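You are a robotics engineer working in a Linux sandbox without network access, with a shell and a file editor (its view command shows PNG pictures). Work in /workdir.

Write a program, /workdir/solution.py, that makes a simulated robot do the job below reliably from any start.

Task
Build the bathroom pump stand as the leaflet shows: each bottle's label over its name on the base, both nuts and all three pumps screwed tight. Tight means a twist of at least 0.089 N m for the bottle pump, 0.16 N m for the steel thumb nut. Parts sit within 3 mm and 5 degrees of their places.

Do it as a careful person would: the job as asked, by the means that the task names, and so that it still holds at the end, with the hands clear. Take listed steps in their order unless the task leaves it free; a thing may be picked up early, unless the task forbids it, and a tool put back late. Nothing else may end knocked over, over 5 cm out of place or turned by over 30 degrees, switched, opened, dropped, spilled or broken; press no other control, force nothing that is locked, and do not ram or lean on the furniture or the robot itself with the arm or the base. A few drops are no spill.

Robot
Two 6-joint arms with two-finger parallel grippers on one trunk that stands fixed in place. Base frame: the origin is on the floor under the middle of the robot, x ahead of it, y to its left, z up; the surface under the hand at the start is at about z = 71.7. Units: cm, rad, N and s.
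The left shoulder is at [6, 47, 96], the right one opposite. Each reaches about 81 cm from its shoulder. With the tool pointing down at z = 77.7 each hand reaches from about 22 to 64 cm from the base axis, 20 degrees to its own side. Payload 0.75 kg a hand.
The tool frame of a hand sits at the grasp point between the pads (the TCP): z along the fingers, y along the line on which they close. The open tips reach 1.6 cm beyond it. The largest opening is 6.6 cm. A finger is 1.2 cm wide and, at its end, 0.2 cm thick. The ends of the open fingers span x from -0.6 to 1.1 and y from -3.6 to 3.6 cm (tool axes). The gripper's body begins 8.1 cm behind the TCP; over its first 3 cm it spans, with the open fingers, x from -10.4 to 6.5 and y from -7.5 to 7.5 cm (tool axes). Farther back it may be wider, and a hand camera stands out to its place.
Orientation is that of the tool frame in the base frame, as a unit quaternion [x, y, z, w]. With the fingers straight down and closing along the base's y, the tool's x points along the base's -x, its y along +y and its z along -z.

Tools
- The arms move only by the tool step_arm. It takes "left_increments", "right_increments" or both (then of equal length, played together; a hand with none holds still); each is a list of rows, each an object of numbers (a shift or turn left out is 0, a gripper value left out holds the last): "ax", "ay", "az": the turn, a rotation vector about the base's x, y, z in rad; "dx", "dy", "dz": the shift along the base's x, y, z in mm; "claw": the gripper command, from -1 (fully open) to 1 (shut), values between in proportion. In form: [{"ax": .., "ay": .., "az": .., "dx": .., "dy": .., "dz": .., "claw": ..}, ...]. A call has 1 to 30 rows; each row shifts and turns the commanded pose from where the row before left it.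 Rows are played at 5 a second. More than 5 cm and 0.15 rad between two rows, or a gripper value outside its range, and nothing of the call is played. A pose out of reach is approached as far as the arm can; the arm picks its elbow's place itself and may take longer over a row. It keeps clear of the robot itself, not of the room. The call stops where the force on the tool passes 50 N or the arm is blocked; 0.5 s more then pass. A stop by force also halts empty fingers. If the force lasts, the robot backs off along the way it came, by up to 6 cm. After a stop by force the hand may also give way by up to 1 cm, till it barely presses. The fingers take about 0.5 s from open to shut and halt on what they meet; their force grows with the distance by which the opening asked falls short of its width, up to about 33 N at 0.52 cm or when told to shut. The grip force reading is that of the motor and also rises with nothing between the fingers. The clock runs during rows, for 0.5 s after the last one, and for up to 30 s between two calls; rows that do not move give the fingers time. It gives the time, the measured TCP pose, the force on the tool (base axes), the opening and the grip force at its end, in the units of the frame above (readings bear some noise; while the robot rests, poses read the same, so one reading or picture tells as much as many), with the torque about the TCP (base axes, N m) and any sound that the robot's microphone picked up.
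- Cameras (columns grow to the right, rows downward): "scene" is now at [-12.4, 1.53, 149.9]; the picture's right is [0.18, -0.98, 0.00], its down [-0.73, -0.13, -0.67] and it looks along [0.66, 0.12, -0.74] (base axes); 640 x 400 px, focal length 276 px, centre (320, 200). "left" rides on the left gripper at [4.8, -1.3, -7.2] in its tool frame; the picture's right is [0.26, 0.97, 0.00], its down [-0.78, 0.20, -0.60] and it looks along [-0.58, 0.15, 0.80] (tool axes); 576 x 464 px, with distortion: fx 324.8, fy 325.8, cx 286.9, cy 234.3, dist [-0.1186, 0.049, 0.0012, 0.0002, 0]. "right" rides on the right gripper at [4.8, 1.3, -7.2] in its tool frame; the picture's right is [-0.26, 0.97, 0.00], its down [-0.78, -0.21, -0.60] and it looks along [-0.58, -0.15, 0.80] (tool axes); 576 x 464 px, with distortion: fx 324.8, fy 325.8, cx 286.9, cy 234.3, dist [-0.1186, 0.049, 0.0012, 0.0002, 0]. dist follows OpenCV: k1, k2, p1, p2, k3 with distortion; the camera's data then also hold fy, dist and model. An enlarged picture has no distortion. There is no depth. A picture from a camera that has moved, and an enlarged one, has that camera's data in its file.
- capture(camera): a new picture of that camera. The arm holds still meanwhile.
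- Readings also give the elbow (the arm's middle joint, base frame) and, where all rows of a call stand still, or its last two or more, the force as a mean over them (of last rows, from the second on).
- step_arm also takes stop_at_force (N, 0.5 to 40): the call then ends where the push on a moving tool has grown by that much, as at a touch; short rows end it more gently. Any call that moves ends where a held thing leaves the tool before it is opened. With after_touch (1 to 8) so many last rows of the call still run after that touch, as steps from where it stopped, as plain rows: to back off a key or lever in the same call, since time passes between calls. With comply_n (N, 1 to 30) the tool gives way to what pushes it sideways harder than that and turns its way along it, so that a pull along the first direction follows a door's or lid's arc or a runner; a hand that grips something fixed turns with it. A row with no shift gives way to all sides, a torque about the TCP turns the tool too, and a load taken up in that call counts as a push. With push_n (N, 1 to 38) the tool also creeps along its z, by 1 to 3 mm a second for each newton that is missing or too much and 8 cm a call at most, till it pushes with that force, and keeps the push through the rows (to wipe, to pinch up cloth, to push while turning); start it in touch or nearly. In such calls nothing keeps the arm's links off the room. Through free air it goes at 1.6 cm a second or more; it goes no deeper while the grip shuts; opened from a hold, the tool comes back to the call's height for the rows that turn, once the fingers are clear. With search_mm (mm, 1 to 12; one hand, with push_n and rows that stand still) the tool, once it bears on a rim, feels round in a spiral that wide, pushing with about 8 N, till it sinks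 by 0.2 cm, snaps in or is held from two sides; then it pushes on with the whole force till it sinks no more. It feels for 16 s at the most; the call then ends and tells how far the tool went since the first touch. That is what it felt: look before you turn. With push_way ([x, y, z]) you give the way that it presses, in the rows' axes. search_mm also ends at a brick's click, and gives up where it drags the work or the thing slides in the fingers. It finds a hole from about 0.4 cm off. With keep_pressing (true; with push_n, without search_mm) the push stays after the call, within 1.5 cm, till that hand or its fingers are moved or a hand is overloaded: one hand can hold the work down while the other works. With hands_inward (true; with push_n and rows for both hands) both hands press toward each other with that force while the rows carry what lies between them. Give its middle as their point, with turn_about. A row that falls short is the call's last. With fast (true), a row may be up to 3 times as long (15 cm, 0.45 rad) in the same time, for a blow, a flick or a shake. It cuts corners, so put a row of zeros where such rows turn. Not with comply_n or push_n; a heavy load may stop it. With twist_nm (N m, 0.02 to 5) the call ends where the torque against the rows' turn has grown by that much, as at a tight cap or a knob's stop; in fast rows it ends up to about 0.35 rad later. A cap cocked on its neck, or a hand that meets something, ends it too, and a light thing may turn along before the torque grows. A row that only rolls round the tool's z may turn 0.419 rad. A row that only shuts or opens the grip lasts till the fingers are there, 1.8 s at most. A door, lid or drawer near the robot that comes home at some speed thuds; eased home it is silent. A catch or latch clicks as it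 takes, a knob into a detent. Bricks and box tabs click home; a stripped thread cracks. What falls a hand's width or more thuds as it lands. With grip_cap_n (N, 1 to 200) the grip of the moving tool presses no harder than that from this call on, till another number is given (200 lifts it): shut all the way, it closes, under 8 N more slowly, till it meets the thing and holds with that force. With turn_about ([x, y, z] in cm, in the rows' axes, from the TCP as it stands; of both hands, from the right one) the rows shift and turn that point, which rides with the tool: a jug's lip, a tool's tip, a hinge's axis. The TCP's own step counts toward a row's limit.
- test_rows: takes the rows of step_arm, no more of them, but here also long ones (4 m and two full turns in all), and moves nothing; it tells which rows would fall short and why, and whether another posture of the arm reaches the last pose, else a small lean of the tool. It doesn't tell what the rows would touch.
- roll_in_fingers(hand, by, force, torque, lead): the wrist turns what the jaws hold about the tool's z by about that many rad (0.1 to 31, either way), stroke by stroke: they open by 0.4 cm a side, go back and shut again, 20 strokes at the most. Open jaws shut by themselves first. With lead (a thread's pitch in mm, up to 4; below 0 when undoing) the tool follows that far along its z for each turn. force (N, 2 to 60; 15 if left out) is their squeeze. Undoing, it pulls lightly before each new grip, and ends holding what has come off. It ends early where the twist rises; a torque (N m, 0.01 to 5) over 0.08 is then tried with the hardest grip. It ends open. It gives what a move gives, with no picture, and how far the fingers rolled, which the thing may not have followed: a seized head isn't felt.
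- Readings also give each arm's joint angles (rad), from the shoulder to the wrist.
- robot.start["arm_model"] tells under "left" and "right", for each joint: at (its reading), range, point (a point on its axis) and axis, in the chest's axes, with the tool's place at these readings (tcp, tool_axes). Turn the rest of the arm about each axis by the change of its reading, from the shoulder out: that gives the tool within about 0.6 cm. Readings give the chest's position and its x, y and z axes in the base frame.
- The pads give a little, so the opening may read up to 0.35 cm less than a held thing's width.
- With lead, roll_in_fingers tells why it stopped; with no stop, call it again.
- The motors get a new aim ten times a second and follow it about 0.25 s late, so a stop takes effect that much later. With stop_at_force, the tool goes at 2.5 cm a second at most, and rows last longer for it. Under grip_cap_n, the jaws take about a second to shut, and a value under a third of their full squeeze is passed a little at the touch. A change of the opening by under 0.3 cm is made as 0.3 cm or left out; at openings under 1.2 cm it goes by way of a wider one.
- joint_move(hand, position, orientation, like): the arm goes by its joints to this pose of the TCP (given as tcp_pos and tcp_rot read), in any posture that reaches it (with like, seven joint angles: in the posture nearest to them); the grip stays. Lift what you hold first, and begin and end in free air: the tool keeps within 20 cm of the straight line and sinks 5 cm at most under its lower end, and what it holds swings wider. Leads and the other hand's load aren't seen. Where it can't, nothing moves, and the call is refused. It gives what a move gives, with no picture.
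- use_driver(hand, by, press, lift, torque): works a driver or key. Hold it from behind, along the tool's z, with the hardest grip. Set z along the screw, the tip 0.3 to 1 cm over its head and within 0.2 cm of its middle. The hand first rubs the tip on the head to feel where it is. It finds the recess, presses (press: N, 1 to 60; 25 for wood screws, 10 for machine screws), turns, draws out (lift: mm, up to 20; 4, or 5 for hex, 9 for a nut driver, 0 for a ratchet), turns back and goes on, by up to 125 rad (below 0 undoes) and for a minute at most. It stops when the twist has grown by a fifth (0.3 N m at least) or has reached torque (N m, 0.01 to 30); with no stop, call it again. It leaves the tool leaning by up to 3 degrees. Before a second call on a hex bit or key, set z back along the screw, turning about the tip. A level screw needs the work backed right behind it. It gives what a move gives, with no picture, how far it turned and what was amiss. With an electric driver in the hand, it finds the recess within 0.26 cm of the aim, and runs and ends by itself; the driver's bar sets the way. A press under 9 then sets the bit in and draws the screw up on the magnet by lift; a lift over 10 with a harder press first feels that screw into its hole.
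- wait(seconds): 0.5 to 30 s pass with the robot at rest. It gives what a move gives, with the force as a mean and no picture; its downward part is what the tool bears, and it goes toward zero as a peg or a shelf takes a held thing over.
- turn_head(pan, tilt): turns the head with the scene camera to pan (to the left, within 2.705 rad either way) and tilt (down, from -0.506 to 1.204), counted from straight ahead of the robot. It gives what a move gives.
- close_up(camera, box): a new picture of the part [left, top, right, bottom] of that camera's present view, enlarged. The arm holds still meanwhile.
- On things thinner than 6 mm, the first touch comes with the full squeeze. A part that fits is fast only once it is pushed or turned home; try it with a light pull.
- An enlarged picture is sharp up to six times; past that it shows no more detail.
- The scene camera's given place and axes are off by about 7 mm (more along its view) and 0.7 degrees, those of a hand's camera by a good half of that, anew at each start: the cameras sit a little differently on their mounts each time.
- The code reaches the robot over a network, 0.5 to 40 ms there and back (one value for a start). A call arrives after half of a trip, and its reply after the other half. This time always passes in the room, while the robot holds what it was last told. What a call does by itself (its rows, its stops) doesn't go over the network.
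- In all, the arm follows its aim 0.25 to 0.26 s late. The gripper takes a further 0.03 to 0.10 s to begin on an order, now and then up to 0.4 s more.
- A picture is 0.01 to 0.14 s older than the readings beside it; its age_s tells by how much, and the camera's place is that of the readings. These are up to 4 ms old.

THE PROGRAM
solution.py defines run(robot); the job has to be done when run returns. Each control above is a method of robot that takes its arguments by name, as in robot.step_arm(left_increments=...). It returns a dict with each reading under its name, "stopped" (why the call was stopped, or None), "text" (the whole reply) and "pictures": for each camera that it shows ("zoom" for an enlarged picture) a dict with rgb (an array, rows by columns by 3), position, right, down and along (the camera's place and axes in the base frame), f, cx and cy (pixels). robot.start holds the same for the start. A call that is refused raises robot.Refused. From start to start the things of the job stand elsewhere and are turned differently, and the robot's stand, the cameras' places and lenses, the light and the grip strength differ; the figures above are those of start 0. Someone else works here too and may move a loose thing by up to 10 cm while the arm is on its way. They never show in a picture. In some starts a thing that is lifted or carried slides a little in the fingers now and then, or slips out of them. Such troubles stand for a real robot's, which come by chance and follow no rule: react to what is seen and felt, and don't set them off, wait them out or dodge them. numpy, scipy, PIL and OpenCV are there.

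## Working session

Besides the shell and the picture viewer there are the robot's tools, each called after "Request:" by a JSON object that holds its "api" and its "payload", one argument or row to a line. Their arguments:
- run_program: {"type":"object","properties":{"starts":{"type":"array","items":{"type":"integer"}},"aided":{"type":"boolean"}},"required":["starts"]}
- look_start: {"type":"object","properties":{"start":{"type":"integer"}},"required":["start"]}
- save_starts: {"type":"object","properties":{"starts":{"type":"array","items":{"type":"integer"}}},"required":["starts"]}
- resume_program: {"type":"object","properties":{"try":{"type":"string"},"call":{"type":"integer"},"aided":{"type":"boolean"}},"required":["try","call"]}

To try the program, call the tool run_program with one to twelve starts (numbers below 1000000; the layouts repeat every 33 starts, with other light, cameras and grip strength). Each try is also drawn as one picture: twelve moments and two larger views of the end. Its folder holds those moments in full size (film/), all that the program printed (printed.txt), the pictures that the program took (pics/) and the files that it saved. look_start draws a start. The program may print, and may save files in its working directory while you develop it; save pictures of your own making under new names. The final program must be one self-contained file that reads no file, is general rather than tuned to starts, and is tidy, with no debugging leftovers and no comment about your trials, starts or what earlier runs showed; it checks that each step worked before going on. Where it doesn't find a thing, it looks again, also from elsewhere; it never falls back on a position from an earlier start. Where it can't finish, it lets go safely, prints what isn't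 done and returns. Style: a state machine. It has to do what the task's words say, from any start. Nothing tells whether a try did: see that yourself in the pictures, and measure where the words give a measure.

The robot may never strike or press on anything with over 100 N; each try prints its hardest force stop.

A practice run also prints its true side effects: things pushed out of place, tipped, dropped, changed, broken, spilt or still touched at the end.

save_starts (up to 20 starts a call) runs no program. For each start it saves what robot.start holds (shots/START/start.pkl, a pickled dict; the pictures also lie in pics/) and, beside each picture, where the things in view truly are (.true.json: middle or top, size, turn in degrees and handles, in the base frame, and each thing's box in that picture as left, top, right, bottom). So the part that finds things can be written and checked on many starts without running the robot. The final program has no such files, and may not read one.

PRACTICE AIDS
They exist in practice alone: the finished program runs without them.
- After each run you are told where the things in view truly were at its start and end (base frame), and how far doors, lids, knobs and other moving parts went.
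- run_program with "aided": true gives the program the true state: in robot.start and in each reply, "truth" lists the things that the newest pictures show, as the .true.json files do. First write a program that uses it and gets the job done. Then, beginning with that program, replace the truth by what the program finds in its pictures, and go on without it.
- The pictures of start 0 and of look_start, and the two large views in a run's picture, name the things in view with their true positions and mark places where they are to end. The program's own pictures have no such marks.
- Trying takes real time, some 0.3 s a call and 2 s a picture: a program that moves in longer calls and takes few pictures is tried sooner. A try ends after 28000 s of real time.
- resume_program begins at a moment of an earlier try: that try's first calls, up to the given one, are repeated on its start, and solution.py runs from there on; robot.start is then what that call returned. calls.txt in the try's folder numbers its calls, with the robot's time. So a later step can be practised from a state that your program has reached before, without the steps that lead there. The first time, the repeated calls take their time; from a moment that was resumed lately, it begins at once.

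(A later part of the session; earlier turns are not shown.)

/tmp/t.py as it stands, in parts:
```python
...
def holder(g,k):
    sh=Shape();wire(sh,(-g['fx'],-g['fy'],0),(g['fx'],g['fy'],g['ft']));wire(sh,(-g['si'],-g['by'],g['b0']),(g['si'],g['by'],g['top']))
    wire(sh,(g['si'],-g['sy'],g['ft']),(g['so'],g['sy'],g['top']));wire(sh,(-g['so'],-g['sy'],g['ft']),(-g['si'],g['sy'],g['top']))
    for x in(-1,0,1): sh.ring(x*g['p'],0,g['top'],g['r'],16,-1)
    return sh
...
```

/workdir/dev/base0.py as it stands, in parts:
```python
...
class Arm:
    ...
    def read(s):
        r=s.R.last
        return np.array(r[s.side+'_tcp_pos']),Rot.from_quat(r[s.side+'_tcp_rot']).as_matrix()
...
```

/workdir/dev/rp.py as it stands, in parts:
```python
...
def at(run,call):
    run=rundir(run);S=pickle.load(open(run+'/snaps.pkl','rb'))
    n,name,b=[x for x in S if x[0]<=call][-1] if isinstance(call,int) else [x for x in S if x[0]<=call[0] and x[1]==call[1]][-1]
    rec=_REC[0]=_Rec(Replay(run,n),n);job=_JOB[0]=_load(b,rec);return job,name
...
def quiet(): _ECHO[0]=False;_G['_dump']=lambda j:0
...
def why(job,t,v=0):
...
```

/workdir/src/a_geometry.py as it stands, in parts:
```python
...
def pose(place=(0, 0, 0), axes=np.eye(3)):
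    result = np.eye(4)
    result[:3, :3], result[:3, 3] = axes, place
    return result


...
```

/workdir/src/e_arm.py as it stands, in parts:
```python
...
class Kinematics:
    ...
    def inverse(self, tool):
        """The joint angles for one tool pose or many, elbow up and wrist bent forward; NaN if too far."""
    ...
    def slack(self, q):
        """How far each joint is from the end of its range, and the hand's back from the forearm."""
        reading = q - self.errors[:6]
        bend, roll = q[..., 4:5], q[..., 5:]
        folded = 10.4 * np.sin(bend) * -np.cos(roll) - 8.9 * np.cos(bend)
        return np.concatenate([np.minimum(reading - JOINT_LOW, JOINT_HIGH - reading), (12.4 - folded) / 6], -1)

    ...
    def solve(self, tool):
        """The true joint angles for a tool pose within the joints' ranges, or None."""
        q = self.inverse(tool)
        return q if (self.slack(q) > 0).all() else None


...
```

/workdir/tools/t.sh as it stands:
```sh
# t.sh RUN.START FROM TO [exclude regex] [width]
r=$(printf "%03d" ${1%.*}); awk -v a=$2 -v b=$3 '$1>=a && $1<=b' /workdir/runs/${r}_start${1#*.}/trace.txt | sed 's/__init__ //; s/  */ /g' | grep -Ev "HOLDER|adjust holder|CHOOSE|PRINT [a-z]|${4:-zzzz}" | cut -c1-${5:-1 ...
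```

```bash
cd /workdir && cat dev/rp.py && sh tools/t.sh 56.393 860 930 '' 170 | head -70
```

```text
# offline replay helpers: job,name=at('028_start0',call); play(job,name,nstates)
exec(open('/workdir/dev/lib.py').read())
exec(compile(open('/workdir/dev/trace.py').read(),'/workdir/dev/trace.py','exec'))
_ECHO[0]=True
def rundir(r): return glob.glob(f'/workdir/runs/{r}')[0] if '_start' in r else '/workdir/runs/%03d_start%s'%(int(r.split('.')[0]),r.split('.')[1])
def picture(run,n,name):
    return cv2.imread(f'{run}/pics/{n:03d}_{name}.png')[...,::-1].copy()
class Diverged(BaseException): pass
class Replay:
    class Refused(Exception): pass
    def __init__(s,run,n):
        s.run=run;s.start,L=pickle.load(open(run+'/log.pkl','rb'));s.all=L;s.L=[x for x in L if x[0]>n or (x[0]==n and isinstance(x[3],str))]
        s.picno={};k=0
        for x in L:
            if not isinstance(x[3],str) and x[3]['pictures']: k+=1;s.picno[x[0]]=k
    def reply(s,n):
        r=dict(next(x[3] for x in s.all if x[0]==n and not isinstance(x[3],str)));r['pictures']={k:dict(p,rgb=picture(s.run,PICNO(s,n),k)) for k,p in r['pictures'].items()};return r
    def __getattr__(s,name):
        def f(**kw):
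            if not s.L or s.L[0][1]!=name: raise Diverged(name)
            n,_,k,r=s.L.pop(0)
            if isinstance(r,str): raise s.Refused(r)
            return s.reply(n)
        return f
def PICNO(s,n): return sorted({int(os.path.basename(f).split('_')[0]) for f in glob.glob(s.run+'/pics/*.png')}|{0})[s.picno[n]]
def at(run,call):
    run=rundir(run);S=pickle.load(open(run+'/snaps.pkl','rb'))
    n,name,b=[x for x in S if x[0]<=call][-1] if isinstance(call,int) else [x for x in S if x[0]<=call[0] and x[1]==call[1]][-1]
    rec=_REC[0]=_Rec(Replay(run,n),n);job=_JOB[0]=_load(b,rec);return job,name
def play(job,name,count=1):
    try:
        for _ in range(count):
            try: name=getattr(job,name.lower())().name
            except Mishap: name='RECOVER'
    except Diverged as e: print('diverged',e)
    return name
FITS=[]
_hook(Fit,'__init__',lambda r,m,f,shape,guess,views,spread,reach=.5,others=(),*a,**k: FITS.append((f,shape,guess,views,others)))
def showfit(k,s=1,g=.7):
    f,shape,guess,views,others=FITS[k];ims=[]
    for v in views:
        im=gam(cv2.resize(np.clip(v.rgb[...,::-1],0,255).astype(np.uint8),None,fx=s,fy=s,interpolation=cv2.INTER_CUBIC),g);draw(v,shape,guess,im,s,(255,255,0),others);ims.append(draw(v,shape,f.pose,im,s,(255,0,255),others))
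    return ims
def quiet(): _ECHO[0]=False;_G['_dump']=lambda j:0
Thing.caught=False;Thing.unexplored=1.0
def why(job,t,v=0):
    P,W=job.planner,job.world;G=grasps_of(t.kind.name);hands=list(itertools.product(P.arms,G));c=P.strains([t.pose],G,.8)[0];names={id(x.solid):x.name for x in W.things};names[id(W.deck)]='deck';names[id(W.rest)]='rest';C=collections.Counter();best=(-9,)
    for k in np.flatnonzero(np.isfinite(c)):
        A,g=hands[k];T=t.pose@g.tool;q=A.inverse(T);op=g.width+.8;fl=min(W.table,t.solid.low[2])
        r=min([(p.gap(o,2)-m,n,names[id(o)]) for p,m,n in zip(A.parts(q,op),(0,.6,.8),'fpa') for o in W.solids()]+[(p.low[2]-m-fl,n,'table') for p,m,n in zip(A.parts(q,op),(0,.6,.8),'fpa')])
        if r[0]<TIGHT: k=r[1]+':'+r[2];best=max(best,(round(float(r[0]),2),)+r[1:])
        elif not P.way_out(A,T,op,W.solids(),fl): k='empty'
        elif not P.visit(A,t,g,t.pose): k='loaded'
        else: k='ok'
        C[k]+=1
        if v: print(A.side,g.width,g.tool[:3,3],T[:3,2],T[:3,0],k,round(r[0],2))
    return dict(C),best
Planner.mishaps=[]
 860 951 twist 0.20 torque 0.16 z85.52 
 861 951 twist 0.20 torque 0.14 z85.47 
 862 952 twist 0.20 torque 0.10 z85.48 
 863 953 twist 0.20 torque 0.16 z85.48 
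 864 954 twist 0.20 torque 0.13 z85.47 
 864 954 screw 3.20 False total 11.7 tight False idle 0.116 
 869 957 fit<fitted> q0.75 n509 d[0.00 0.00 -0.00|-0.0 -0.0 0.0] 
 869 957 fit<see_stand> q0.81 n121 d[0.04 0.17 0.02|0.0 0.0 0.2] 
 869 957 see_stand (38.73,-5.22,72.43 y-82.1 t0.0) ERR[-0.07 -0.22 0.13] y-82 t0 drift[0.05 0.14 0. ] 0.08 
 869 957 fit<_fit_mounted> PUMP_BODY q0.61 n169 d[0.07 -0.03 0.01|-0.6 -0.2 0.0] 
 869 957 fit<_fit_mounted> PUMP_BODY q0.64 n169 d[0.06 0.04 0.12|0.4 -0.1 -0.0] 
 869 957 fit<_fit_mounted> PUMP_BODY q0.59 n169 d[0.07 0.01 -0.65|-0.1 -0.3 0.0] 
 869 957 fit<_fit_mounted> PUMP_BODY q0.26 n168 d[0.10 0.09 0.06|1.1 -0.8 0.0] 
 869 957 fit<_fit_mounted> PUMP_BODY q0.29 n170 d[-0.03 0.12 0.03|0.7 -0.5 0.0] 
 869 957 fit<_fit_mounted> PUMP_BODY q0.37 n161 d[-0.11 0.08 0.11|-0.6 -0.3 -0.0] 
 869 957 fit<_fit_mounted> PUMP_BODY q0.39 n157 d[-0.11 0.01 0.08|-1.1 0.0 0.0] 
 869 957 fit<_fit_mounted> PUMP_BODY q0.41 n154 d[0.04 -0.13 -0.04|0.1 0.7 -0.0] 
 869 957 fit<_fit_mounted> PUMP_BODY q0.25 n166 d[0.11 -0.12 0.02|-1.0 -0.1 0.0] 
 869 957 fit<_fit_mounted> PUMP_BODY q0.33 n166 d[0.06 -0.13 -0.24|0.9 -0.0 -0.0] 
 869 957 fit<_fit_mounted> PUMP_BODY q0.30 n169 d[0.10 0.00 -0.05|0.2 -1.0 -0.0] 
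 869 957 fit<_fit_mounted> PUMP q0.62 n197 d[0.01 -0.02 0.00|-0.3 -0.3 -1.2] 
 869 957 fit_mounted pump0 (6.30,0.07,12.98 y47.3 t1.0) TRUE z13.0 y48 t0 
 869 957 GRIP pump0
 869 957 stroke pump0 r w3.0 t0 o1.4 c0.0 slot6 [-2.6 3.1] for [6.28] 
 872 961 fit<fitted> q0.75 n509 d[-0.00 -0.00 -0.00|-0.0 -0.0 0.0] 
 872 961 fit<see_stand> q0.79 n224 d[-0.02 0.06 0.01|0.0 0.0 -0.1] 
 872 961 see_stand (38.66,-5.32,72.43 y-82.2 t0.0) ERR[-0.14 -0.32 0.13] y-82 t0 drift[-0.02 0.05 0. ] -0.05 
 872 961 fit<_fit_mounted> PUMP_BODY q0.65 n168 d[-0.05 -0.02 -0.01|-1.2 0.3 -0.0] 
 872 961 fit<_fit_mounted> PUMP_BODY q0.66 n168 d[-0.05 -0.02 0.06|-1.1 0.4 -0.0] 
 872 961 fit<_fit_mounted> PUMP_BODY q0.54 n167 d[-0.11 -0.00 -0.32|-0.3 -0.0 -0.0] 
 872 961 fit<_fit_mounted> PUMP_BODY q0.43 n153 d[-0.04 0.12 0.12|-0.0 -1.7 0.0] 
 872 961 fit<_fit_mounted> PUMP_BODY q0.26 n159 d[0.06 0.02 0.08|-0.1 -1.3 0.0] 
 872 961 fit<_fit_mounted> PUMP_BODY q0.31 n159 d[0.03 0.10 -0.02|-0.4 -0.1 -0.0] 
 872 961 fit<_fit_mounted> PUMP_BODY q0.31 n154 d[-0.04 -0.02 0.08|1.0 1.0 0.0] 
 872 961 fit<_fit_mounted> PUMP_BODY q0.34 n152 d[0.01 -0.03 0.17|0.1 0.8 -0.0] 
 872 961 fit<_fit_mounted> PUMP_BODY q0.36 n163 d[-0.01 -0.07 0.03|-0.9 0.5 0.0] 
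 872 961 fit<_fit_mounted> PUMP_BODY q0.43 n164 d[0.10 -0.12 -0.25|0.4 -0.3 -0.0] 
 872 961 fit<_fit_mounted> PUMP_BODY q0.43 n160 d[0.11 0.01 -0.33|1.0 1.0 0.0] 
 872 961 fit<_fit_mounted> PUMP q0.71 n188 d[0.01 -0.01 -0.06|-0.0 0.2 0.3] 
 872 961 fit_mounted pump0 (6.33,0.02,12.91 y47.7 t1.3) TRUE z13.0 y48 t0 
 873 963 steer 0 steps, miss d[0.07 -0.00 0.01|0.2 0.0 -0.3] 
 874 965 steer 0 steps, miss d[0.02 0.06 0.02|-0.0 -0.1 0.0] 
 874 965 TURN pump0
 875 966 set_opening right 0.0 -> 2.96 grip19.3 
 876 967 press miss d[-0.01 0.01 0.25|-0.0 -0.0 0.0] F[-7.0, -6.6, 5.4] 
 878 969 twist 0.20 torque 0.07 z85.27 
 879 970 twist 0.20 torque 0.11 z85.27 
 880 970 twist 0.20 torque 0.13 z85.24 
 881 971 twist 0.20 torque 0.17 z85.23 
 882 972 twist 0.20 torque 0.35 z85.24 
 883 973 twist 0.07 torque 0.33 z85.24 
 883 973 screw 1.07 True total 12.8 tight True idle 0.116 
 888 976 fit<fitted> q0.75 n510 d[-0.00 -0.00 -0.00|-0.0 -0.0 -0.0] 
 888 976 fit<see_stand> q0.73 n145 d[-0.06 0.02 -0.02|0.0 -0.0 -0.2] 
 888 976 see_stand (38.62,-5.37,72.43 y-82.3 t0.0) ERR[-0.18 -0.37 0.13] y-83 t0 drift[-0.06 0. -0. ] -0.11 
 888 976 fit<_fit_mounted> PUMP_BODY q0.64 n170 d[-0.02 0.06 0.06|0.6 1.1 0.0] 
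 888 976 fit<_fit_mounted> PUMP_BODY q0.64 n170 d[-0.02 0.06 0.06|0.6 1.1 0.0] 
 888 976 fit<_fit_mounted> PUMP_BODY q0.64 n170 d[-0.03 0.06 -0.69|0.5 0.9 0.0] 
 888 976 fit<_fit_mounted> PUMP_BODY q0.40 n162 d[-0.00 0.05 -0.12|-0.6 0.4 -0.0] 
 888 976 fit<_fit_mounted> PUMP_BODY q0.23 n169 d[0.02 0.07 0.09|1.2 -0.3 0.0] 
 888 976 fit<_fit_mounted> PUMP_BODY q0.29 n168 d[0.02 0.13 0.10|0.6 0.4 -0.0] 
 888 976 fit<_fit_mounted> PUMP_BODY q0.25 n170 d[0.05 0.05 -0.13|1.9 0.1 0.0] 
 888 976 fit<_fit_mounted> PUMP_BODY q0.28 n172 d[0.05 0.03 -0.18|0.7 1.0 0.0] 
 888 976 fit<_fit_mounted> PUMP_BODY q0.33 n170 d[-0.03 -0.06 -0.05|-0.5 -0.7 -0.0] 
 888 976 fit<_fit_mounted> PUMP_BODY q0.33 n168 d[-0.04 -0.08 0.18|-0.7 0.2 0.0] 
 888 976 fit<_fit_mounted> PUMP_BODY q0.38 n169 d[-0.05 -0.03 -0.23|1.2 0.7 0.0] 
 888 976 fit<_fit_mounted> PUMP q0.65 n184 d[-0.00 0.00 -0.00|0.1 0.1 1.1] 
 888 976 fit_mounted pump0 (6.18,-0.01,12.90 y-2.2 t1.3) TRUE z12.9 y-1 t0 
 888 976 REVIEW pump0
 894 976 fit<fitted> q0.74 n512 d[-0.00 0.01 -0.00|-0.0 -0.0 -0.1] 
```

```bash
cd /workdir && sh tools/t.sh 56.393 894 960 'fit<' 170 | head -40; cat src/h_eyes.py | sed -n 1,110p
```

```text
 894 976 find leaflet(71,6) holder(49,-38) base(39,-5) pump2(57,-31) 
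 894 976 find leaflet(71,6) holder(49,-38) base(39,-5) pump2(57,-31) 
 894 976 route pump2 None 
 894 976 blockers pump2: ['holder'] 
 894 976 route holder aside None cpu9
 894 976 blockers holder: ['pump2'] cpu9
 894 976 route pump2 aside None 
 894 976 blockers pump2: ['holder'] 
 894 976 route holder aside None cpu9
 894 976 route pump2 bold r w3.0 t27 o0.8 c3.2 @57,-31 -> r w3.0 t75 o2.2 c1.8 slot-6 
 894 976 GRASP pump2
 895 1007 !! GRASP pump2 Mishap('the arm finds no free way') @ _travel<travel<grasp
 895 1007 RECOVER pump2
 896 1010 REVIEW pump2
 902 1010 find leaflet(71,6) holder(49,-38) base(39,-5) pump2(57,-31) 
 902 1010 find leaflet(71,6) holder(49,-38) base(39,-5) pump2(57,-31) 
 902 1010 route pump2 None 
 902 1010 blockers pump2: ['holder'] 
 902 1010 route holder aside None cpu9
 902 1010 blockers holder: ['pump2'] cpu9
 902 1010 route pump2 aside None 
 902 1010 blockers pump2: ['holder'] 
 902 1010 route holder aside None cpu9
 902 1010 route pump2 bold r w3.0 t27 o0.8 c3.2 @57,-31 -> r w3.0 t75 o2.2 c1.8 slot-6 
 902 1010 GRASP pump2
 903 1039 !! GRASP pump2 Mishap('the arm finds no free way') @ _travel<travel<grasp
 903 1039 RECOVER pump2
 903 1039 REVIEW pump2
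 909 1039 find leaflet(71,6) holder(49,-38) base(39,-5) pump2(57,-31) 
 909 1039 find leaflet(71,6) holder(49,-38) base(39,-5) pump2(57,-31) 
 909 1039 route pump2 None 
 909 1039 blockers pump2: ['holder'] 
 909 1039 route holder aside None cpu9
 909 1039 blockers holder: ['pump2'] cpu9
 909 1039 route pump2 aside None 
 909 1039 blockers pump2: ['holder'] 
 909 1039 route holder aside None cpu9
 909 1039 route pump2 bold r w3.0 t27 o0.8 c3.2 @57,-31 -> r w3.0 t75 o2.2 c1.8 slot-6 
 909 1039 GRASP pump2
 910 1067 !! GRASP pump2 Mishap('the arm finds no free way') @ _travel<travel<grasp


# ---------------------------------------------------------------------------------------------
# Going along the ways
# ---------------------------------------------------------------------------------------------

class Driver:
    """Moves the arms along planned ways, one at a time while the other is parked."""

    PADS, LEEWAY = shift(PAD_X / 2, 0, 1), np.array([0.04, 0.04, 0.11, 0.025, 0.025, 0.025])

    def __init__(self, rig, planner):
        self.rig, self.planner = rig, planner

    @staticmethod
    def pass_through(arm, tool, offsets):
        """Goes straight from one shift of this tool pose to the next."""
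        corners, path = [arm.tool] + [pose(offset) @ tool for offset in offsets], []
        for a, b in zip(corners, corners[1:]):
            path += path[-1:] + arm.line(a, b, np.clip(norm(b[:3, 3] - a[:3, 3]) / 4, 0.6, 1.8))
        arm.follow(path)

    def withdraw(self, arm):
        """Draws the hand out to free air; where no way is known, lifts it with the joints that have play."""
        way = self.planner.escape(arm)
        if way:
            self.pass_through(arm, arm.tool, way)
        else:
            slope = arm.jacobian(arm.q) * np.c_[[1, 1, 1, 15, 15, 15]]
            stiffness = np.diag(np.where(arm.slack(arm.q)[:6] < 0.1, 1e4, 10))
            arm.follow(arm.sweep(arm.q, arm.q + 4 * np.linalg.solve(slope.T @ slope + stiffness, slope[2]), 1.0))

    def get_clear(self, arm):
        obstacles = self.planner.world.solids(arm.load and arm.load.thing)
        if self.planner.room(arm, arm.q, arm.opening, obstacles, load=arm.load) < 0.6 * FREE:
            self.withdraw(arm)

    def park(self, arm):
        if np.abs(arm.q - PARK).max() > 0.2:
            self._travel(arm, PARK)

    def travel(self, arm, q):
        for other in self.rig.arms:
            if other is not arm:
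                self.park(other)
        self._travel(arm, q)

    def _travel(self, arm, q):
        self.get_clear(arm)
        postures = q is not None and (self.planner.travel(arm, q) or self.planner.travel(arm, q, 1.8))
        if not postures:
            raise Mishap("the arm finds no free way")
        arm.glide(postures)

    def reach(self, arm, tool, way):
        """Leads the open hand in along its way, to this tool pose."""
        near = unit(way[0]) * min(2.5, norm(way[0]))
        if norm(way[0]) > 3.5:
            self.pass_through(arm, tool, [near])
        arm.steer(self.PADS, pose(near) @ tool @ self.PADS, self.LEEWAY * (1, 1, 3, 1, 1, 1), 0.18, 3)
        arm.follow(arm.line(arm.tool, pose(0.04 * near) @ tool, 0.7), free=False)
        short = norm(arm.tool[:3, 3] - tool[:3, 3])
        arm.take_stock()
        if short > 0.6:
            arm.follow(arm.line(arm.tool, nudged(arm.tool, 0.6 / short * difference(tool, arm.tool)), 0.3), free=False)
            if norm(arm.tool[:3, 3] - tool[:3, 3]) > short - 0.2:
                raise Mishap("the fingers have met something")
        misses = (arm.steer(self.PADS, tool @ self.PADS, k * self.LEEWAY, k * 0.1, 4) for k in (1, 1.6))
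        if all(norm(miss[:3]) > 0.27 for miss in misses):
            raise Mishap("the fingers don't get to their place")


# ---------------------------------------------------------------------------------------------
# Looking for things and at them
# ---------------------------------------------------------------------------------------------

def warmth(colours):
    """How much more red than blue these colours are."""
    colours = np.asarray(colours)
    return np.median((colours[:, 0] - colours[:, 2]) / (colours[:, 0] + colours[:, 2] + 10))


def lettering(view, face, others):
    """How strongly a bottle's face shows lines of print, or None if the view doesn't show it well."""
    x, z = np.meshgrid(np.linspace(-1.55, 1.55, 40), np.linspace(8.0, 3.6, 56))
    points = put(face, np.stack([x, np.full_like(x, -BOTTLE_HALF), z], -1))
    facing = unit(points[28, 20] - view.eye) @ face[:3, 1]
    if facing < 0.3 or not view.shows(points[::5, ::13].reshape(-1, 3), others).all():
        return None
    light = cv2.blur(np.log(view.sample(view.project(points)).sum(2) + 30), (7, 1))
    return np.sqrt(np.mean(cv2.morphologyEx(light, cv2.MORPH_BLACKHAT, np.ones((11, 1))) ** 2))


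def pump_likeness(where, view, others):
    """A pump's collar and head are dark, and its tube isn't."""
    def darkness(places, least):
        points = np.array([put(where, (0, 0, z)) + aside * across for z, aside in places])
        seen = view.look_up(points + unit(view.eye - points), others, view.dark)
        return np.sum(seen) / max(len(seen), least)

    across = unit(np.cross(where[:3, 2], view.eye - where[:3, 3]))
    collar = list(itertools.product((0.35, 0.8, 1.25), (-1.15, -0.6, 0, 0.6, 1.15)))
    head, tube = list(itertools.product((3.65, 4.0), (-0.65, 0, 0.65))), [(z, 0) for z in (-1.5, -2, -4, -6, -8)]
    return 0.5 * min(0, darkness(collar + head, 14) - 0.7) - 0.3 * darkness(tube, 1)


def nut_likeness(where, view, others):
    """The upper end of a nut that stands is plain, with a darker hole."""
    if abs(where[2, 2]) < 0.9:
        return 0.04
```

```bash
cd /workdir && cat src/e_arm.py
```

```text
# ---------------------------------------------------------------------------------------------
# The arms
# ---------------------------------------------------------------------------------------------

UPPER_ARM, FOREARM, HAND_LENGTH = np.array([5.955, 0.0, 30.0]), 30.0, 19.976
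JOINT_LOW = np.array([-1.6, -1.3, 0.4, -2.8, 0.22, -2.95])
JOINT_HIGH = np.array([1.9, 1.19, 2.8, 2.8, 2.12, 2.95])
# How far each joint gives way to the weight on it, and how far friction keeps it behind its command.
SAG = np.array([0.0, 0.0093, 0.014, 0.04, 0.03, 0.0])
FRICTION = np.array([0.0045, 0.0025, 0.002, 0.001, 0.0, 0.005])
FRICTION_BY_WEIGHT = np.array([0.0, 0.0057, 0.006, 0.012, 0.0, 0.0])
FLEX = rad([0.0, 0.08, 0.33, 1.0, 0.6, 0.0])
# An arm's errors: its joints' offsets, its camera's place, its mounting, and how much it flexes.
ERROR_SPREAD = np.r_[0.02, 0.012, 0.012, 0.05, 0.05, 0.05, 0.3, 0.3, 0.6, 0.005, 0.005, 0.005,
                     0.4, 0.4, 0.3, 0.005, 0.005, 0.3]
FULL_OPENING = 6.6


def weight_on_joints(q):
    """How strongly the arm's own weight turns each joint."""
    pitch = q[1] + q[2]
    s, c = np.sin(pitch), np.cos(pitch)
    elbow = s + 0.2 * (s * np.cos(q[4]) + c * np.cos(q[3]) * np.sin(q[4]))
    return np.array([0, 1.35 * np.sin(q[1] + 0.196) + elbow, elbow, -0.2 * s * np.sin(q[3]) * np.sin(q[4]),
                     0.2 * (c * np.sin(q[4]) + s * np.cos(q[3]) * np.cos(q[4])), 0])


class Kinematics:
    """One arm's geometry, and the errors between its readings and where it truly is."""

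    def __init__(self, side, start):
        self.side, self.sign = side, -1 if side == "left" else 1
        self.shoulder = np.round(start["chest position"], 1) + (6, -47 * self.sign, 0)
        self.mount = inv(self.tool_reading(start)) @ camera_pose(start["pictures"][side])
        self.set_errors(np.zeros(len(ERROR_SPREAD)))

    def set_errors(self, errors):
        self.errors = errors
        self.root = pose(self.shoulder) @ from_vector(np.r_[errors[12:17], 0])
        self.camera_mount = self.mount @ from_vector(errors[6:12])

    def tool_reading(self, reply):
        axes = Rotation.from_quat(reply[self.side + "_tcp_rot"]).as_matrix()
        return pose(reply[self.side + "_tcp_pos"], axes)

    def frames(self, q, root=None):
        """The poses of shoulder, elbow, wrist and tool."""
        upper = (self.root if root is None else root) @ turn_z(self.sign * q[0]) @ turn_y(q[1])
        elbow = upper @ pose(UPPER_ARM) @ turn_y(q[2])
        wrist = elbow @ shift(z=FOREARM) @ turn_z(self.sign * q[3]) @ turn_y(q[4])
        return upper, elbow, wrist, wrist @ turn_z(self.sign * q[5]) @ shift(z=HAND_LENGTH)

    def forward(self, q):
        return self.frames(q)[3]

    def nominal(self, reading):
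        """The tool's pose as the robot itself reckons it."""
        return self.frames(reading, pose(self.shoulder))[3]

    def jacobian(self, q):
        """The tool's nudge for a turn of each joint."""
        upper, elbow, wrist, tool = self.frames(q)
        axes = np.array([self.sign * UP, upper[:3, 1], elbow[:3, 1], self.sign * elbow[:3, 2], wrist[:3, 1],
                         self.sign * wrist[:3, 2]])
        places = np.array([m[:3, 3] for m in (upper, upper, elbow, wrist, wrist, wrist)])
        return np.c_[np.cross(axes, tool[:3, 3] - places), axes].T

    def joint_reading(self, reply):
        """The joint angles that agree best with all readings of a reply."""
        q = np.delete(reply[self.side + "_joint angles"], 2)
        trust = np.array([0.05, 0.05, 0.05, 0.6, 0.6, 0.6])
        slope = trust[:, None] * self.jacobian(q)
        gap = trust * difference(self.tool_reading(reply), self.nominal(q))
        return q + np.linalg.solve(slope.T @ slope + np.eye(6), slope.T @ gap)

    def inverse(self, tool):
        """The joint angles for one tool pose or many, elbow up and wrist bent forward; NaN if too far."""
        tool = inv(self.root) @ tool
        x, y, z = np.moveaxis(tool[..., :3, 3] - HAND_LENGTH * tool[..., :3, 2], -1, 0)
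        length, bend = norm(UPPER_ARM), np.arctan2(UPPER_ARM[0], UPPER_ARM[2])
        cosine = (x * x + y * y + z * z - length ** 2 - FOREARM ** 2) / (2 * length * FOREARM)
        elbow, waist = np.arccos(np.where(np.abs(cosine) < 1, cosine, np.nan)), np.arctan2(y, x)
        lean = np.arctan2(np.hypot(x, y), z) - np.arctan2(FOREARM * np.sin(elbow), length + FOREARM * cosine)
        cw, sw, cp, sp = (f(angle)[..., None] for angle in (waist, lean + elbow) for f in (np.cos, np.sin))
        outward, w1 = cw * tool[..., 0, :3] + sw * tool[..., 1, :3], cw * tool[..., 1, :3] - sw * tool[..., 0, :3]
        w0, w2 = cp * outward - sp * tool[..., 2, :3], sp * outward + cp * tool[..., 2, :3]
        return np.stack([self.sign * waist, lean - bend, elbow + bend, self.sign * np.arctan2(w1[..., 2], w0[..., 2]),
                         np.arccos(np.clip(w2[..., 2], -1, 1)), self.sign * np.arctan2(w2[..., 1], -w2[..., 0])], -1)

    def offsets(self, reading):
        return self.errors[:6] + FLEX * (1 + self.errors[17]) * weight_on_joints(reading)

    def true_joints(self, reading):
        return reading + self.offsets(reading)

    def reading_for(self, q):
        return q - self.offsets(q - self.errors[:6])

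    def camera(self, q):
        return self.forward(q) @ self.camera_mount

    def slack(self, q):
        """How far each joint is from the end of its range, and the hand's back from the forearm."""
        reading = q - self.errors[:6]
        bend, roll = q[..., 4:5], q[..., 5:]
        folded = 10.4 * np.sin(bend) * -np.cos(roll) - 8.9 * np.cos(bend)
        return np.concatenate([np.minimum(reading - JOINT_LOW, JOINT_HIGH - reading), (12.4 - folded) / 6], -1)

    def strain(self, q, play=0.03):
        """The cost of postures: infinite where a joint has less play left than this."""
        slack = np.nan_to_num(self.slack(q), nan=-1.0)
        cost = (np.clip(1 - slack / 0.25, 0, 1) ** 2 + 40 * np.maximum(0.03 - slack, 0)).sum(-1)
        return np.where((slack > play).all(-1), cost + np.abs(q) @ (0, 0, 0, 0.2, 0, 0.05), np.inf)

    def solve(self, tool):
        """The true joint angles for a tool pose within the joints' ranges, or None."""
        q = self.inverse(tool)
        return q if (self.slack(q) > 0).all() else None


class Mishap(Exception):
    """A step didn't go as planned."""


class Arm(Kinematics):
    """Moves one arm along joint paths, making up for its sag and friction."""

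    def __init__(self, rig, side):
        super().__init__(side, rig.reply)
        self.rig, self.load, self.idle_torque = rig, None, None
        self.forget_command()

    @property
    def reading(self):
        return self.joint_reading(self.rig.reply)

    @property
    def q(self):
        return self.true_joints(self.reading)

    @property
    def tool(self):
        return self.forward(self.q)

    @property
    def opening(self):
        return self.rig.reply[self.side + "_gripper_width"]

    @property
    def holds(self):
        return self.load is not None and self.opening > max(0.06, 0.6 * self.load.grasp.width - 0.15)

    @staticmethod
    def command_for(goal, step):
        """The command that brings the joints to rest at this reading, at the end of this step."""
        weight = weight_on_joints(goal)
        lead = np.sign(step) * (np.abs(step) > 2e-4) * (FRICTION + FRICTION_BY_WEIGHT * np.abs(weight))
        return goal - SAG * weight + lead

    def forget_command(self, push=(0, 0, 0)):
        """Takes the command from the readings, after the robot has set it by itself while pushing this way."""
        self.goal = self.reading
        self.aim = self.command_for(self.goal, np.linalg.lstsq(self.jacobian(self.goal), np.r_[push, 0, 0, 0])[0])

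    def take_stock(self):
        """With nothing touching the hand, learns from where the joints rest where the command stands."""
        lag, self.goal = self.goal - self.reading, self.reading
        distance = norm(self.jacobian(self.goal)[:3] @ lag)
        self.aim = self.aim - lag / max(1.0, distance / 1.6)
        if distance > 2.4:
            raise Mishap("the hand is held back")

    def rows(self, path, fast=False):
        rows, (longest, widest) = [], (14.0, 0.43) if fast else (4.7, 0.14)
        for q in path:
            goal = self.reading_for(q)
            aim = self.command_for(goal, goal - self.goal)
            change = difference(self.nominal(aim), self.nominal(self.aim))
            count = int(max(norm(change[:3]) / longest, norm(change[3:]) / widest)) + 1
            tools = [self.nominal(a) for a in np.linspace(self.aim, aim, count + 1)]
            for before, after in zip(tools, tools[1:]):
                numbers = difference(after, before) * (10, 10, 10, 1, 1, 1)
                rows.append(dict(zip(("dx", "dy", "dz", "ax", "ay", "az"), numbers.tolist())))
            self.goal, self.aim = goal, aim
        return rows

    def play(self, rows, **options):
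        for first in range(0, len(rows), 30):
            reply = self.rig.call("step_arm", **{self.side + "_increments": rows[first:first + 30]}, **options)
            if reply["stopped"] or "out of reach" in reply["text"]:
                self.forget_command()
                if reply["stopped"] or len(rows) > 1:
                    raise Mishap(reply["stopped"] or "out of reach")

    def follow(self, path, free=True, fast=False, rest=1, **options):
        """Runs through a list of true joint angles; free tells that nothing touches the hand."""
        if fast:
            options["fast"] = True
        self.play(self.rows(path, fast) + [{"dx": 0.0}] * rest, **options)
        if free:
            self.take_stock()

    def sweep(self, a, b, length=4.0, angle=0.13):
        """Joint angles from a (left out) to b, so close that the tool moves little between them."""
        tools = [self.forward(q) for q in np.linspace(a, b, 5)]
        changes = np.array([difference(m, n) for m, n in zip(tools, tools[1:])])
        count = int(4 * max(norm(changes[:, :3], axis=1).max() / length, norm(changes[:, 3:], axis=1).max() / angle))
        return list(np.linspace(a, b, count + 2)[1:])

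    def glide(self, postures):
        """Moves swiftly through these postures, easing off at each."""
        path = []
        for a, b in zip(postures, postures[1:]):
            count = len(self.sweep(a, b, 6.0 if self.load else 8.0, 0.28 if self.load else 0.38)) + 2
            pace = np.minimum(np.minimum(np.arange(count), np.arange(count)[::-1]) + 1, 3)
            path += list(a + np.outer(np.cumsum(pace) / pace.sum(), b - a))
        self.follow(path, fast=True)

    def passable(self, path):
        """Tells for each posture of a path whether it follows smoothly, and strains no joint's range anew."""
        smooth = np.abs(np.diff(path, axis=0, prepend=path[:1])).max(1) < 0.5
        return smooth & (self.slack(path) > np.minimum(self.slack(path[0]), 0) - 0.025).all(1)

    def line(self, a, b, length=1.0):
        """Joint angles that take the tool straight from pose a (left out) to b."""
        change = difference(b, a)
        count = int(max(norm(change[:3]) / length, norm(change[3:]) / 0.1)) + 1
        path = self.inverse(np.array([nudged(a, change * k / count) for k in range(count + 1)]))
        if not self.passable(path).all():
            raise Mishap("the arm has no straight way to its aim")
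        return list(path[1:])

    def fine_step(self, q, held, target, leeway):
        """Joint angles near q that bring the frame held in the hand to its target.

        The waist and the elbow stick and slip, so they are left out where the leeway (a nudge)
        allows it.
        """
        for joints in ([3, 4], [3, 4, 5], [1, 3, 4], [1, 3, 4, 5], [0, 1, 3, 4, 5], list(range(6))):
            result = q.copy()
            for _ in range(3):
                tool = self.forward(result)
                slope = self.jacobian(result)
                slope[:3] += np.cross(slope[3:].T, tool[:3, :3] @ held[:3, 3]).T
                miss = difference(target, tool @ held)
                result[joints] += np.linalg.lstsq(slope[:, joints] / leeway[:, None], miss / leeway)[0]
            if (np.abs(difference(target, self.forward(result) @ held)) < leeway).all():
                break
        if np.abs(result - q).max() > 0.5:
            raise Mishap("the arm has no way to its aim")
        return result

    def steer(self, held, target, leeway, tolerance, tries):
        """In free air, corrects the arm till the held frame is sideways within the tolerance; gives its miss."""
        miss, stalled = difference(target, self.tool @ held), 0.0
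        for _ in range(tries):
            if norm(miss[:2]) < tolerance and (np.abs(miss[2:]) < leeway[2:]).all():
                break
            step = self.fine_step(self.q, held, target, leeway) - self.q
            step[4] *= 0.5 if abs(step[4]) < 0.006 else 1
            self.follow(self.sweep(self.q, self.q + step, 1.2))
            miss = difference(target, self.tool @ held)
            stalled += miss[:3]
            if norm(stalled) > 2.4:
                raise Mishap("the hand is held back")
        return miss

    def press(self, held, target, leeway, length=0.4):
        """Leads the held frame toward a target that it may not get to; gives where it got."""
        path = [self.true_joints(self.goal)]
        start = self.forward(path[0]) @ held
        change = difference(target, start)
        for share in np.linspace(0, 1, int(norm(change[:3]) / 2.5) + 2)[1:]:
            path += self.sweep(path[-1], self.fine_step(path[-1], held, nudged(start, share * change), leeway), length)
        self.follow(path[1:], free=False)
        return self.tool @ held

    def bear_down(self, depth):
        """Presses straight down, by leading each joint as far as it would give way to such a force."""
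        start = self.true_joints(self.goal)
        rise = self.jacobian(start)[2]
        self.follow(self.sweep(start, start - depth * SAG * rise / (SAG @ rise ** 2), 0.4), free=False)

    def relax(self):
        """Stops pressing, so that the hand won't jump when it lets go."""
        self.goal = self.reading
        self.follow([self.q], free=False, rest=0)

    def set_opening(self, width, **options):
        self.play([{"claw": float(np.clip(1 - 2 * width / FULL_OPENING, -1, 1))}], **options)

    def twist(self, held, angle):
        """Turns the held frame clockwise about its z axis; gives the torque that then acts against it."""
        q = self.true_joints(self.goal)
        start = self.forward(q) @ held
        targets = np.array([start @ turn_z(-step) for step in np.linspace(0, angle, int(abs(angle) / 0.41) + 2)[1:]])
        path = self.inverse(targets @ inv(held))
        if not (self.slack(path) > -0.07).all():
            raise Mishap("the hand can't turn that far")
        if abs(held[2, 2]) > 0.998:
            leeway = np.array([0.01, 0.01, 0.1, 0.06, 0.06, 0.01])
            path = [self.fine_step(np.r_[q[:3], exact[3:]], held, target, leeway)
                    for exact, target in zip(path, targets)]
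        self.follow(path, free=False, fast=True, rest=0)
        return -np.dot(self.rig.reply[self.side + "_wrist_torque"], self.tool_reading(self.rig.reply)[:3, 2])

    def feel_idling(self):
        """In free air, learns the torque that the wrist reads from its own friction."""
        way = max((1, -1), key=lambda w: self.slack(self.q + (0, 0, 0, 0, 0, 0.4 * w * self.sign))[5:].min())
        self.idle_torque = np.mean([abs(self.twist(turn_x(PI), way * angle)) for angle in [0.1] * 4 + [-0.1] * 4])

    def parts(self, q, opening):
        """The solids of fingers, palm and forearm."""
        _, elbow, _, tool = self.frames(q)
        return [fingers_solid(round(opening, 1)).at(tool), PALM.at(tool), FOREARM_SOLID.at(elbow)]


class Rig:
    """The robot, its last readings and its two arms."""

    def __init__(self, robot):
        self.robot, self.reply = robot, robot.start
        self.arms = [Arm(self, "left"), Arm(self, "right")]

    def call(self, name, **arguments):
        reply = getattr(self.robot, name)(**arguments)
        if "left_tcp_pos" in reply:
            self.reply = reply
        return reply


class Calibration:
    """Finds the errors of both arms, and the base's pose, from hand-camera sights of the base."""

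    BASE_SPREAD = np.array([1.5, 1.5, 1.5, 0.03])
    SIGHT_FLOOR = np.diag(np.square([0.03, 0.03, 0.03, 0.0015, 0.0015, 0.0015]))

    def __init__(self, arms, base):
        self.arms, self.first_base, self.base = list(arms), base, base
        self.sights, self.state = [], np.zeros(4 + 2 * len(ERROR_SPREAD))

    def sight(self, arm, reading, view, fit):
        """A fit as the base's pose in the camera, with the matrix that weighs its error."""
        axes = np.kron(np.eye(2), fit.pose[:3, :3])
        covariance = 4 * np.linalg.inv(axes.T @ fit.information @ axes + 0.1 * np.eye(6)) + self.SIGHT_FLOOR
        weight = np.linalg.cholesky(np.linalg.inv(covariance)).T
        return arm, reading, inv(view.camera) @ fit.pose, weight

    def _adopt(self, state):
        x, y, z, yaw = state[:4] * self.BASE_SPREAD
        self.state, self.base = state, nudged(self.first_base, np.array([x, y, z, 0, 0, yaw]))
        for arm, errors in zip(self.arms, state[4:].reshape(2, -1)):
            arm.set_errors(errors * ERROR_SPREAD)

    def misfits(self):
        return np.array([weight @ to_vector(inv(arm.camera(arm.true_joints(reading)) @ seen) @ self.base)
                         for arm, reading, seen, weight in self.sights])

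    def update(self):
        def residuals(state):
            self._adopt(state)
            misfits = self.misfits()
            return np.r_[(misfits / (1 + (misfits ** 2).sum(1, keepdims=True) / 16) ** 0.4).ravel(), state]

        self._adopt(least_squares(residuals, self.state, method="lm", xtol=1e-4, ftol=1e-4).x)
```

```bash
cd /workdir && ls runs/056_start393 | head; cat > /tmp/a.py <<'E'
exec(open('/workdir/dev/rp.py').read())
job,name=at('56.393',(895,'GRASP'));quiet()
P,W=job.planner,job.world
arm,grasp,where,_,opening,ew,lw,_=job.pick
print('holder',W.holder.pose.round(2));print('pump',job.thing.pose.round(2))
print('tool',(where@grasp.tool).round(2));print(ew,lw,opening)
T=pose(ew[-1])@where@grasp.tool
print(arm.inverse(where@grasp.tool).round(3),arm.slack(arm.inverse(where@grasp.tool)).round(3))
print(arm.inverse(T).round(3),arm.slack(arm.inverse(T)).round(3),arm.solve(T))
for t in W.things: print(t.name,None if t.pose is None else t.pose[:3,3].round(1))
print(why(job,W.holder))
E
python3 /tmp/a.py
```

```text
calls.txt
film
film.png
log.pkl
pics
printed.txt
snaps.pkl
solution.py
trace.txt
holder [[  0.02  -1.    -0.    49.12]
 [  1.     0.02  -0.   -37.62]
 [  0.    -0.     1.    72.43]
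 [  0.     0.     0.     1.  ]]
pump [[ -0.02   0.04   1.    56.84]
 [  0.39  -0.92   0.05 -30.92]
 [  0.92   0.39  -0.    73.88]
 [  0.     0.     0.     1.  ]]
tool [[ -0.96  -0.04  -0.28  58.25]
 [ -0.14   0.93   0.35 -31.19]
 [  0.24   0.37  -0.89  74.69]
 [  0.     0.     0.     1.  ]]
[array([ 1.19, -1.5 ,  3.85])] [array([0. , 0. , 0.8]), array([ 1.19, -1.5 ,  4.65])] 3.8
[ 0.15  1.19  0.69  0.4   1.51 -0.02] [ 1.75 -0.    0.29  2.38  0.6   2.85  3.89]
[0.13 1.19 0.56 0.39 1.64 0.01] [ 1.72 -0.    0.16  2.39  0.47  2.87  3.69] None
leaflet [71.2  6.  72.7]
holder [ 49.1 -37.6  72.4]
base [38.7 -5.4 72.4]
body wash bottle [ 39.5 -11.6  73.2]
conditioner bottle [38.7 -5.4 73.2]
shampoo bottle [37.8  0.8 73.2]
plate [38.7 -5.4 84.4]
nut [37.1  6.1 85. ]
nut [ 40.2 -16.9  84.9]
pump [ 39.5 -11.6  85.3]
pump [38.7 -5.4 85.5]
pump [ 56.8 -30.9  73.9]
({'p:holder': 46, 'loaded': 165}, (-0.04, 'p', 'holder'))
```

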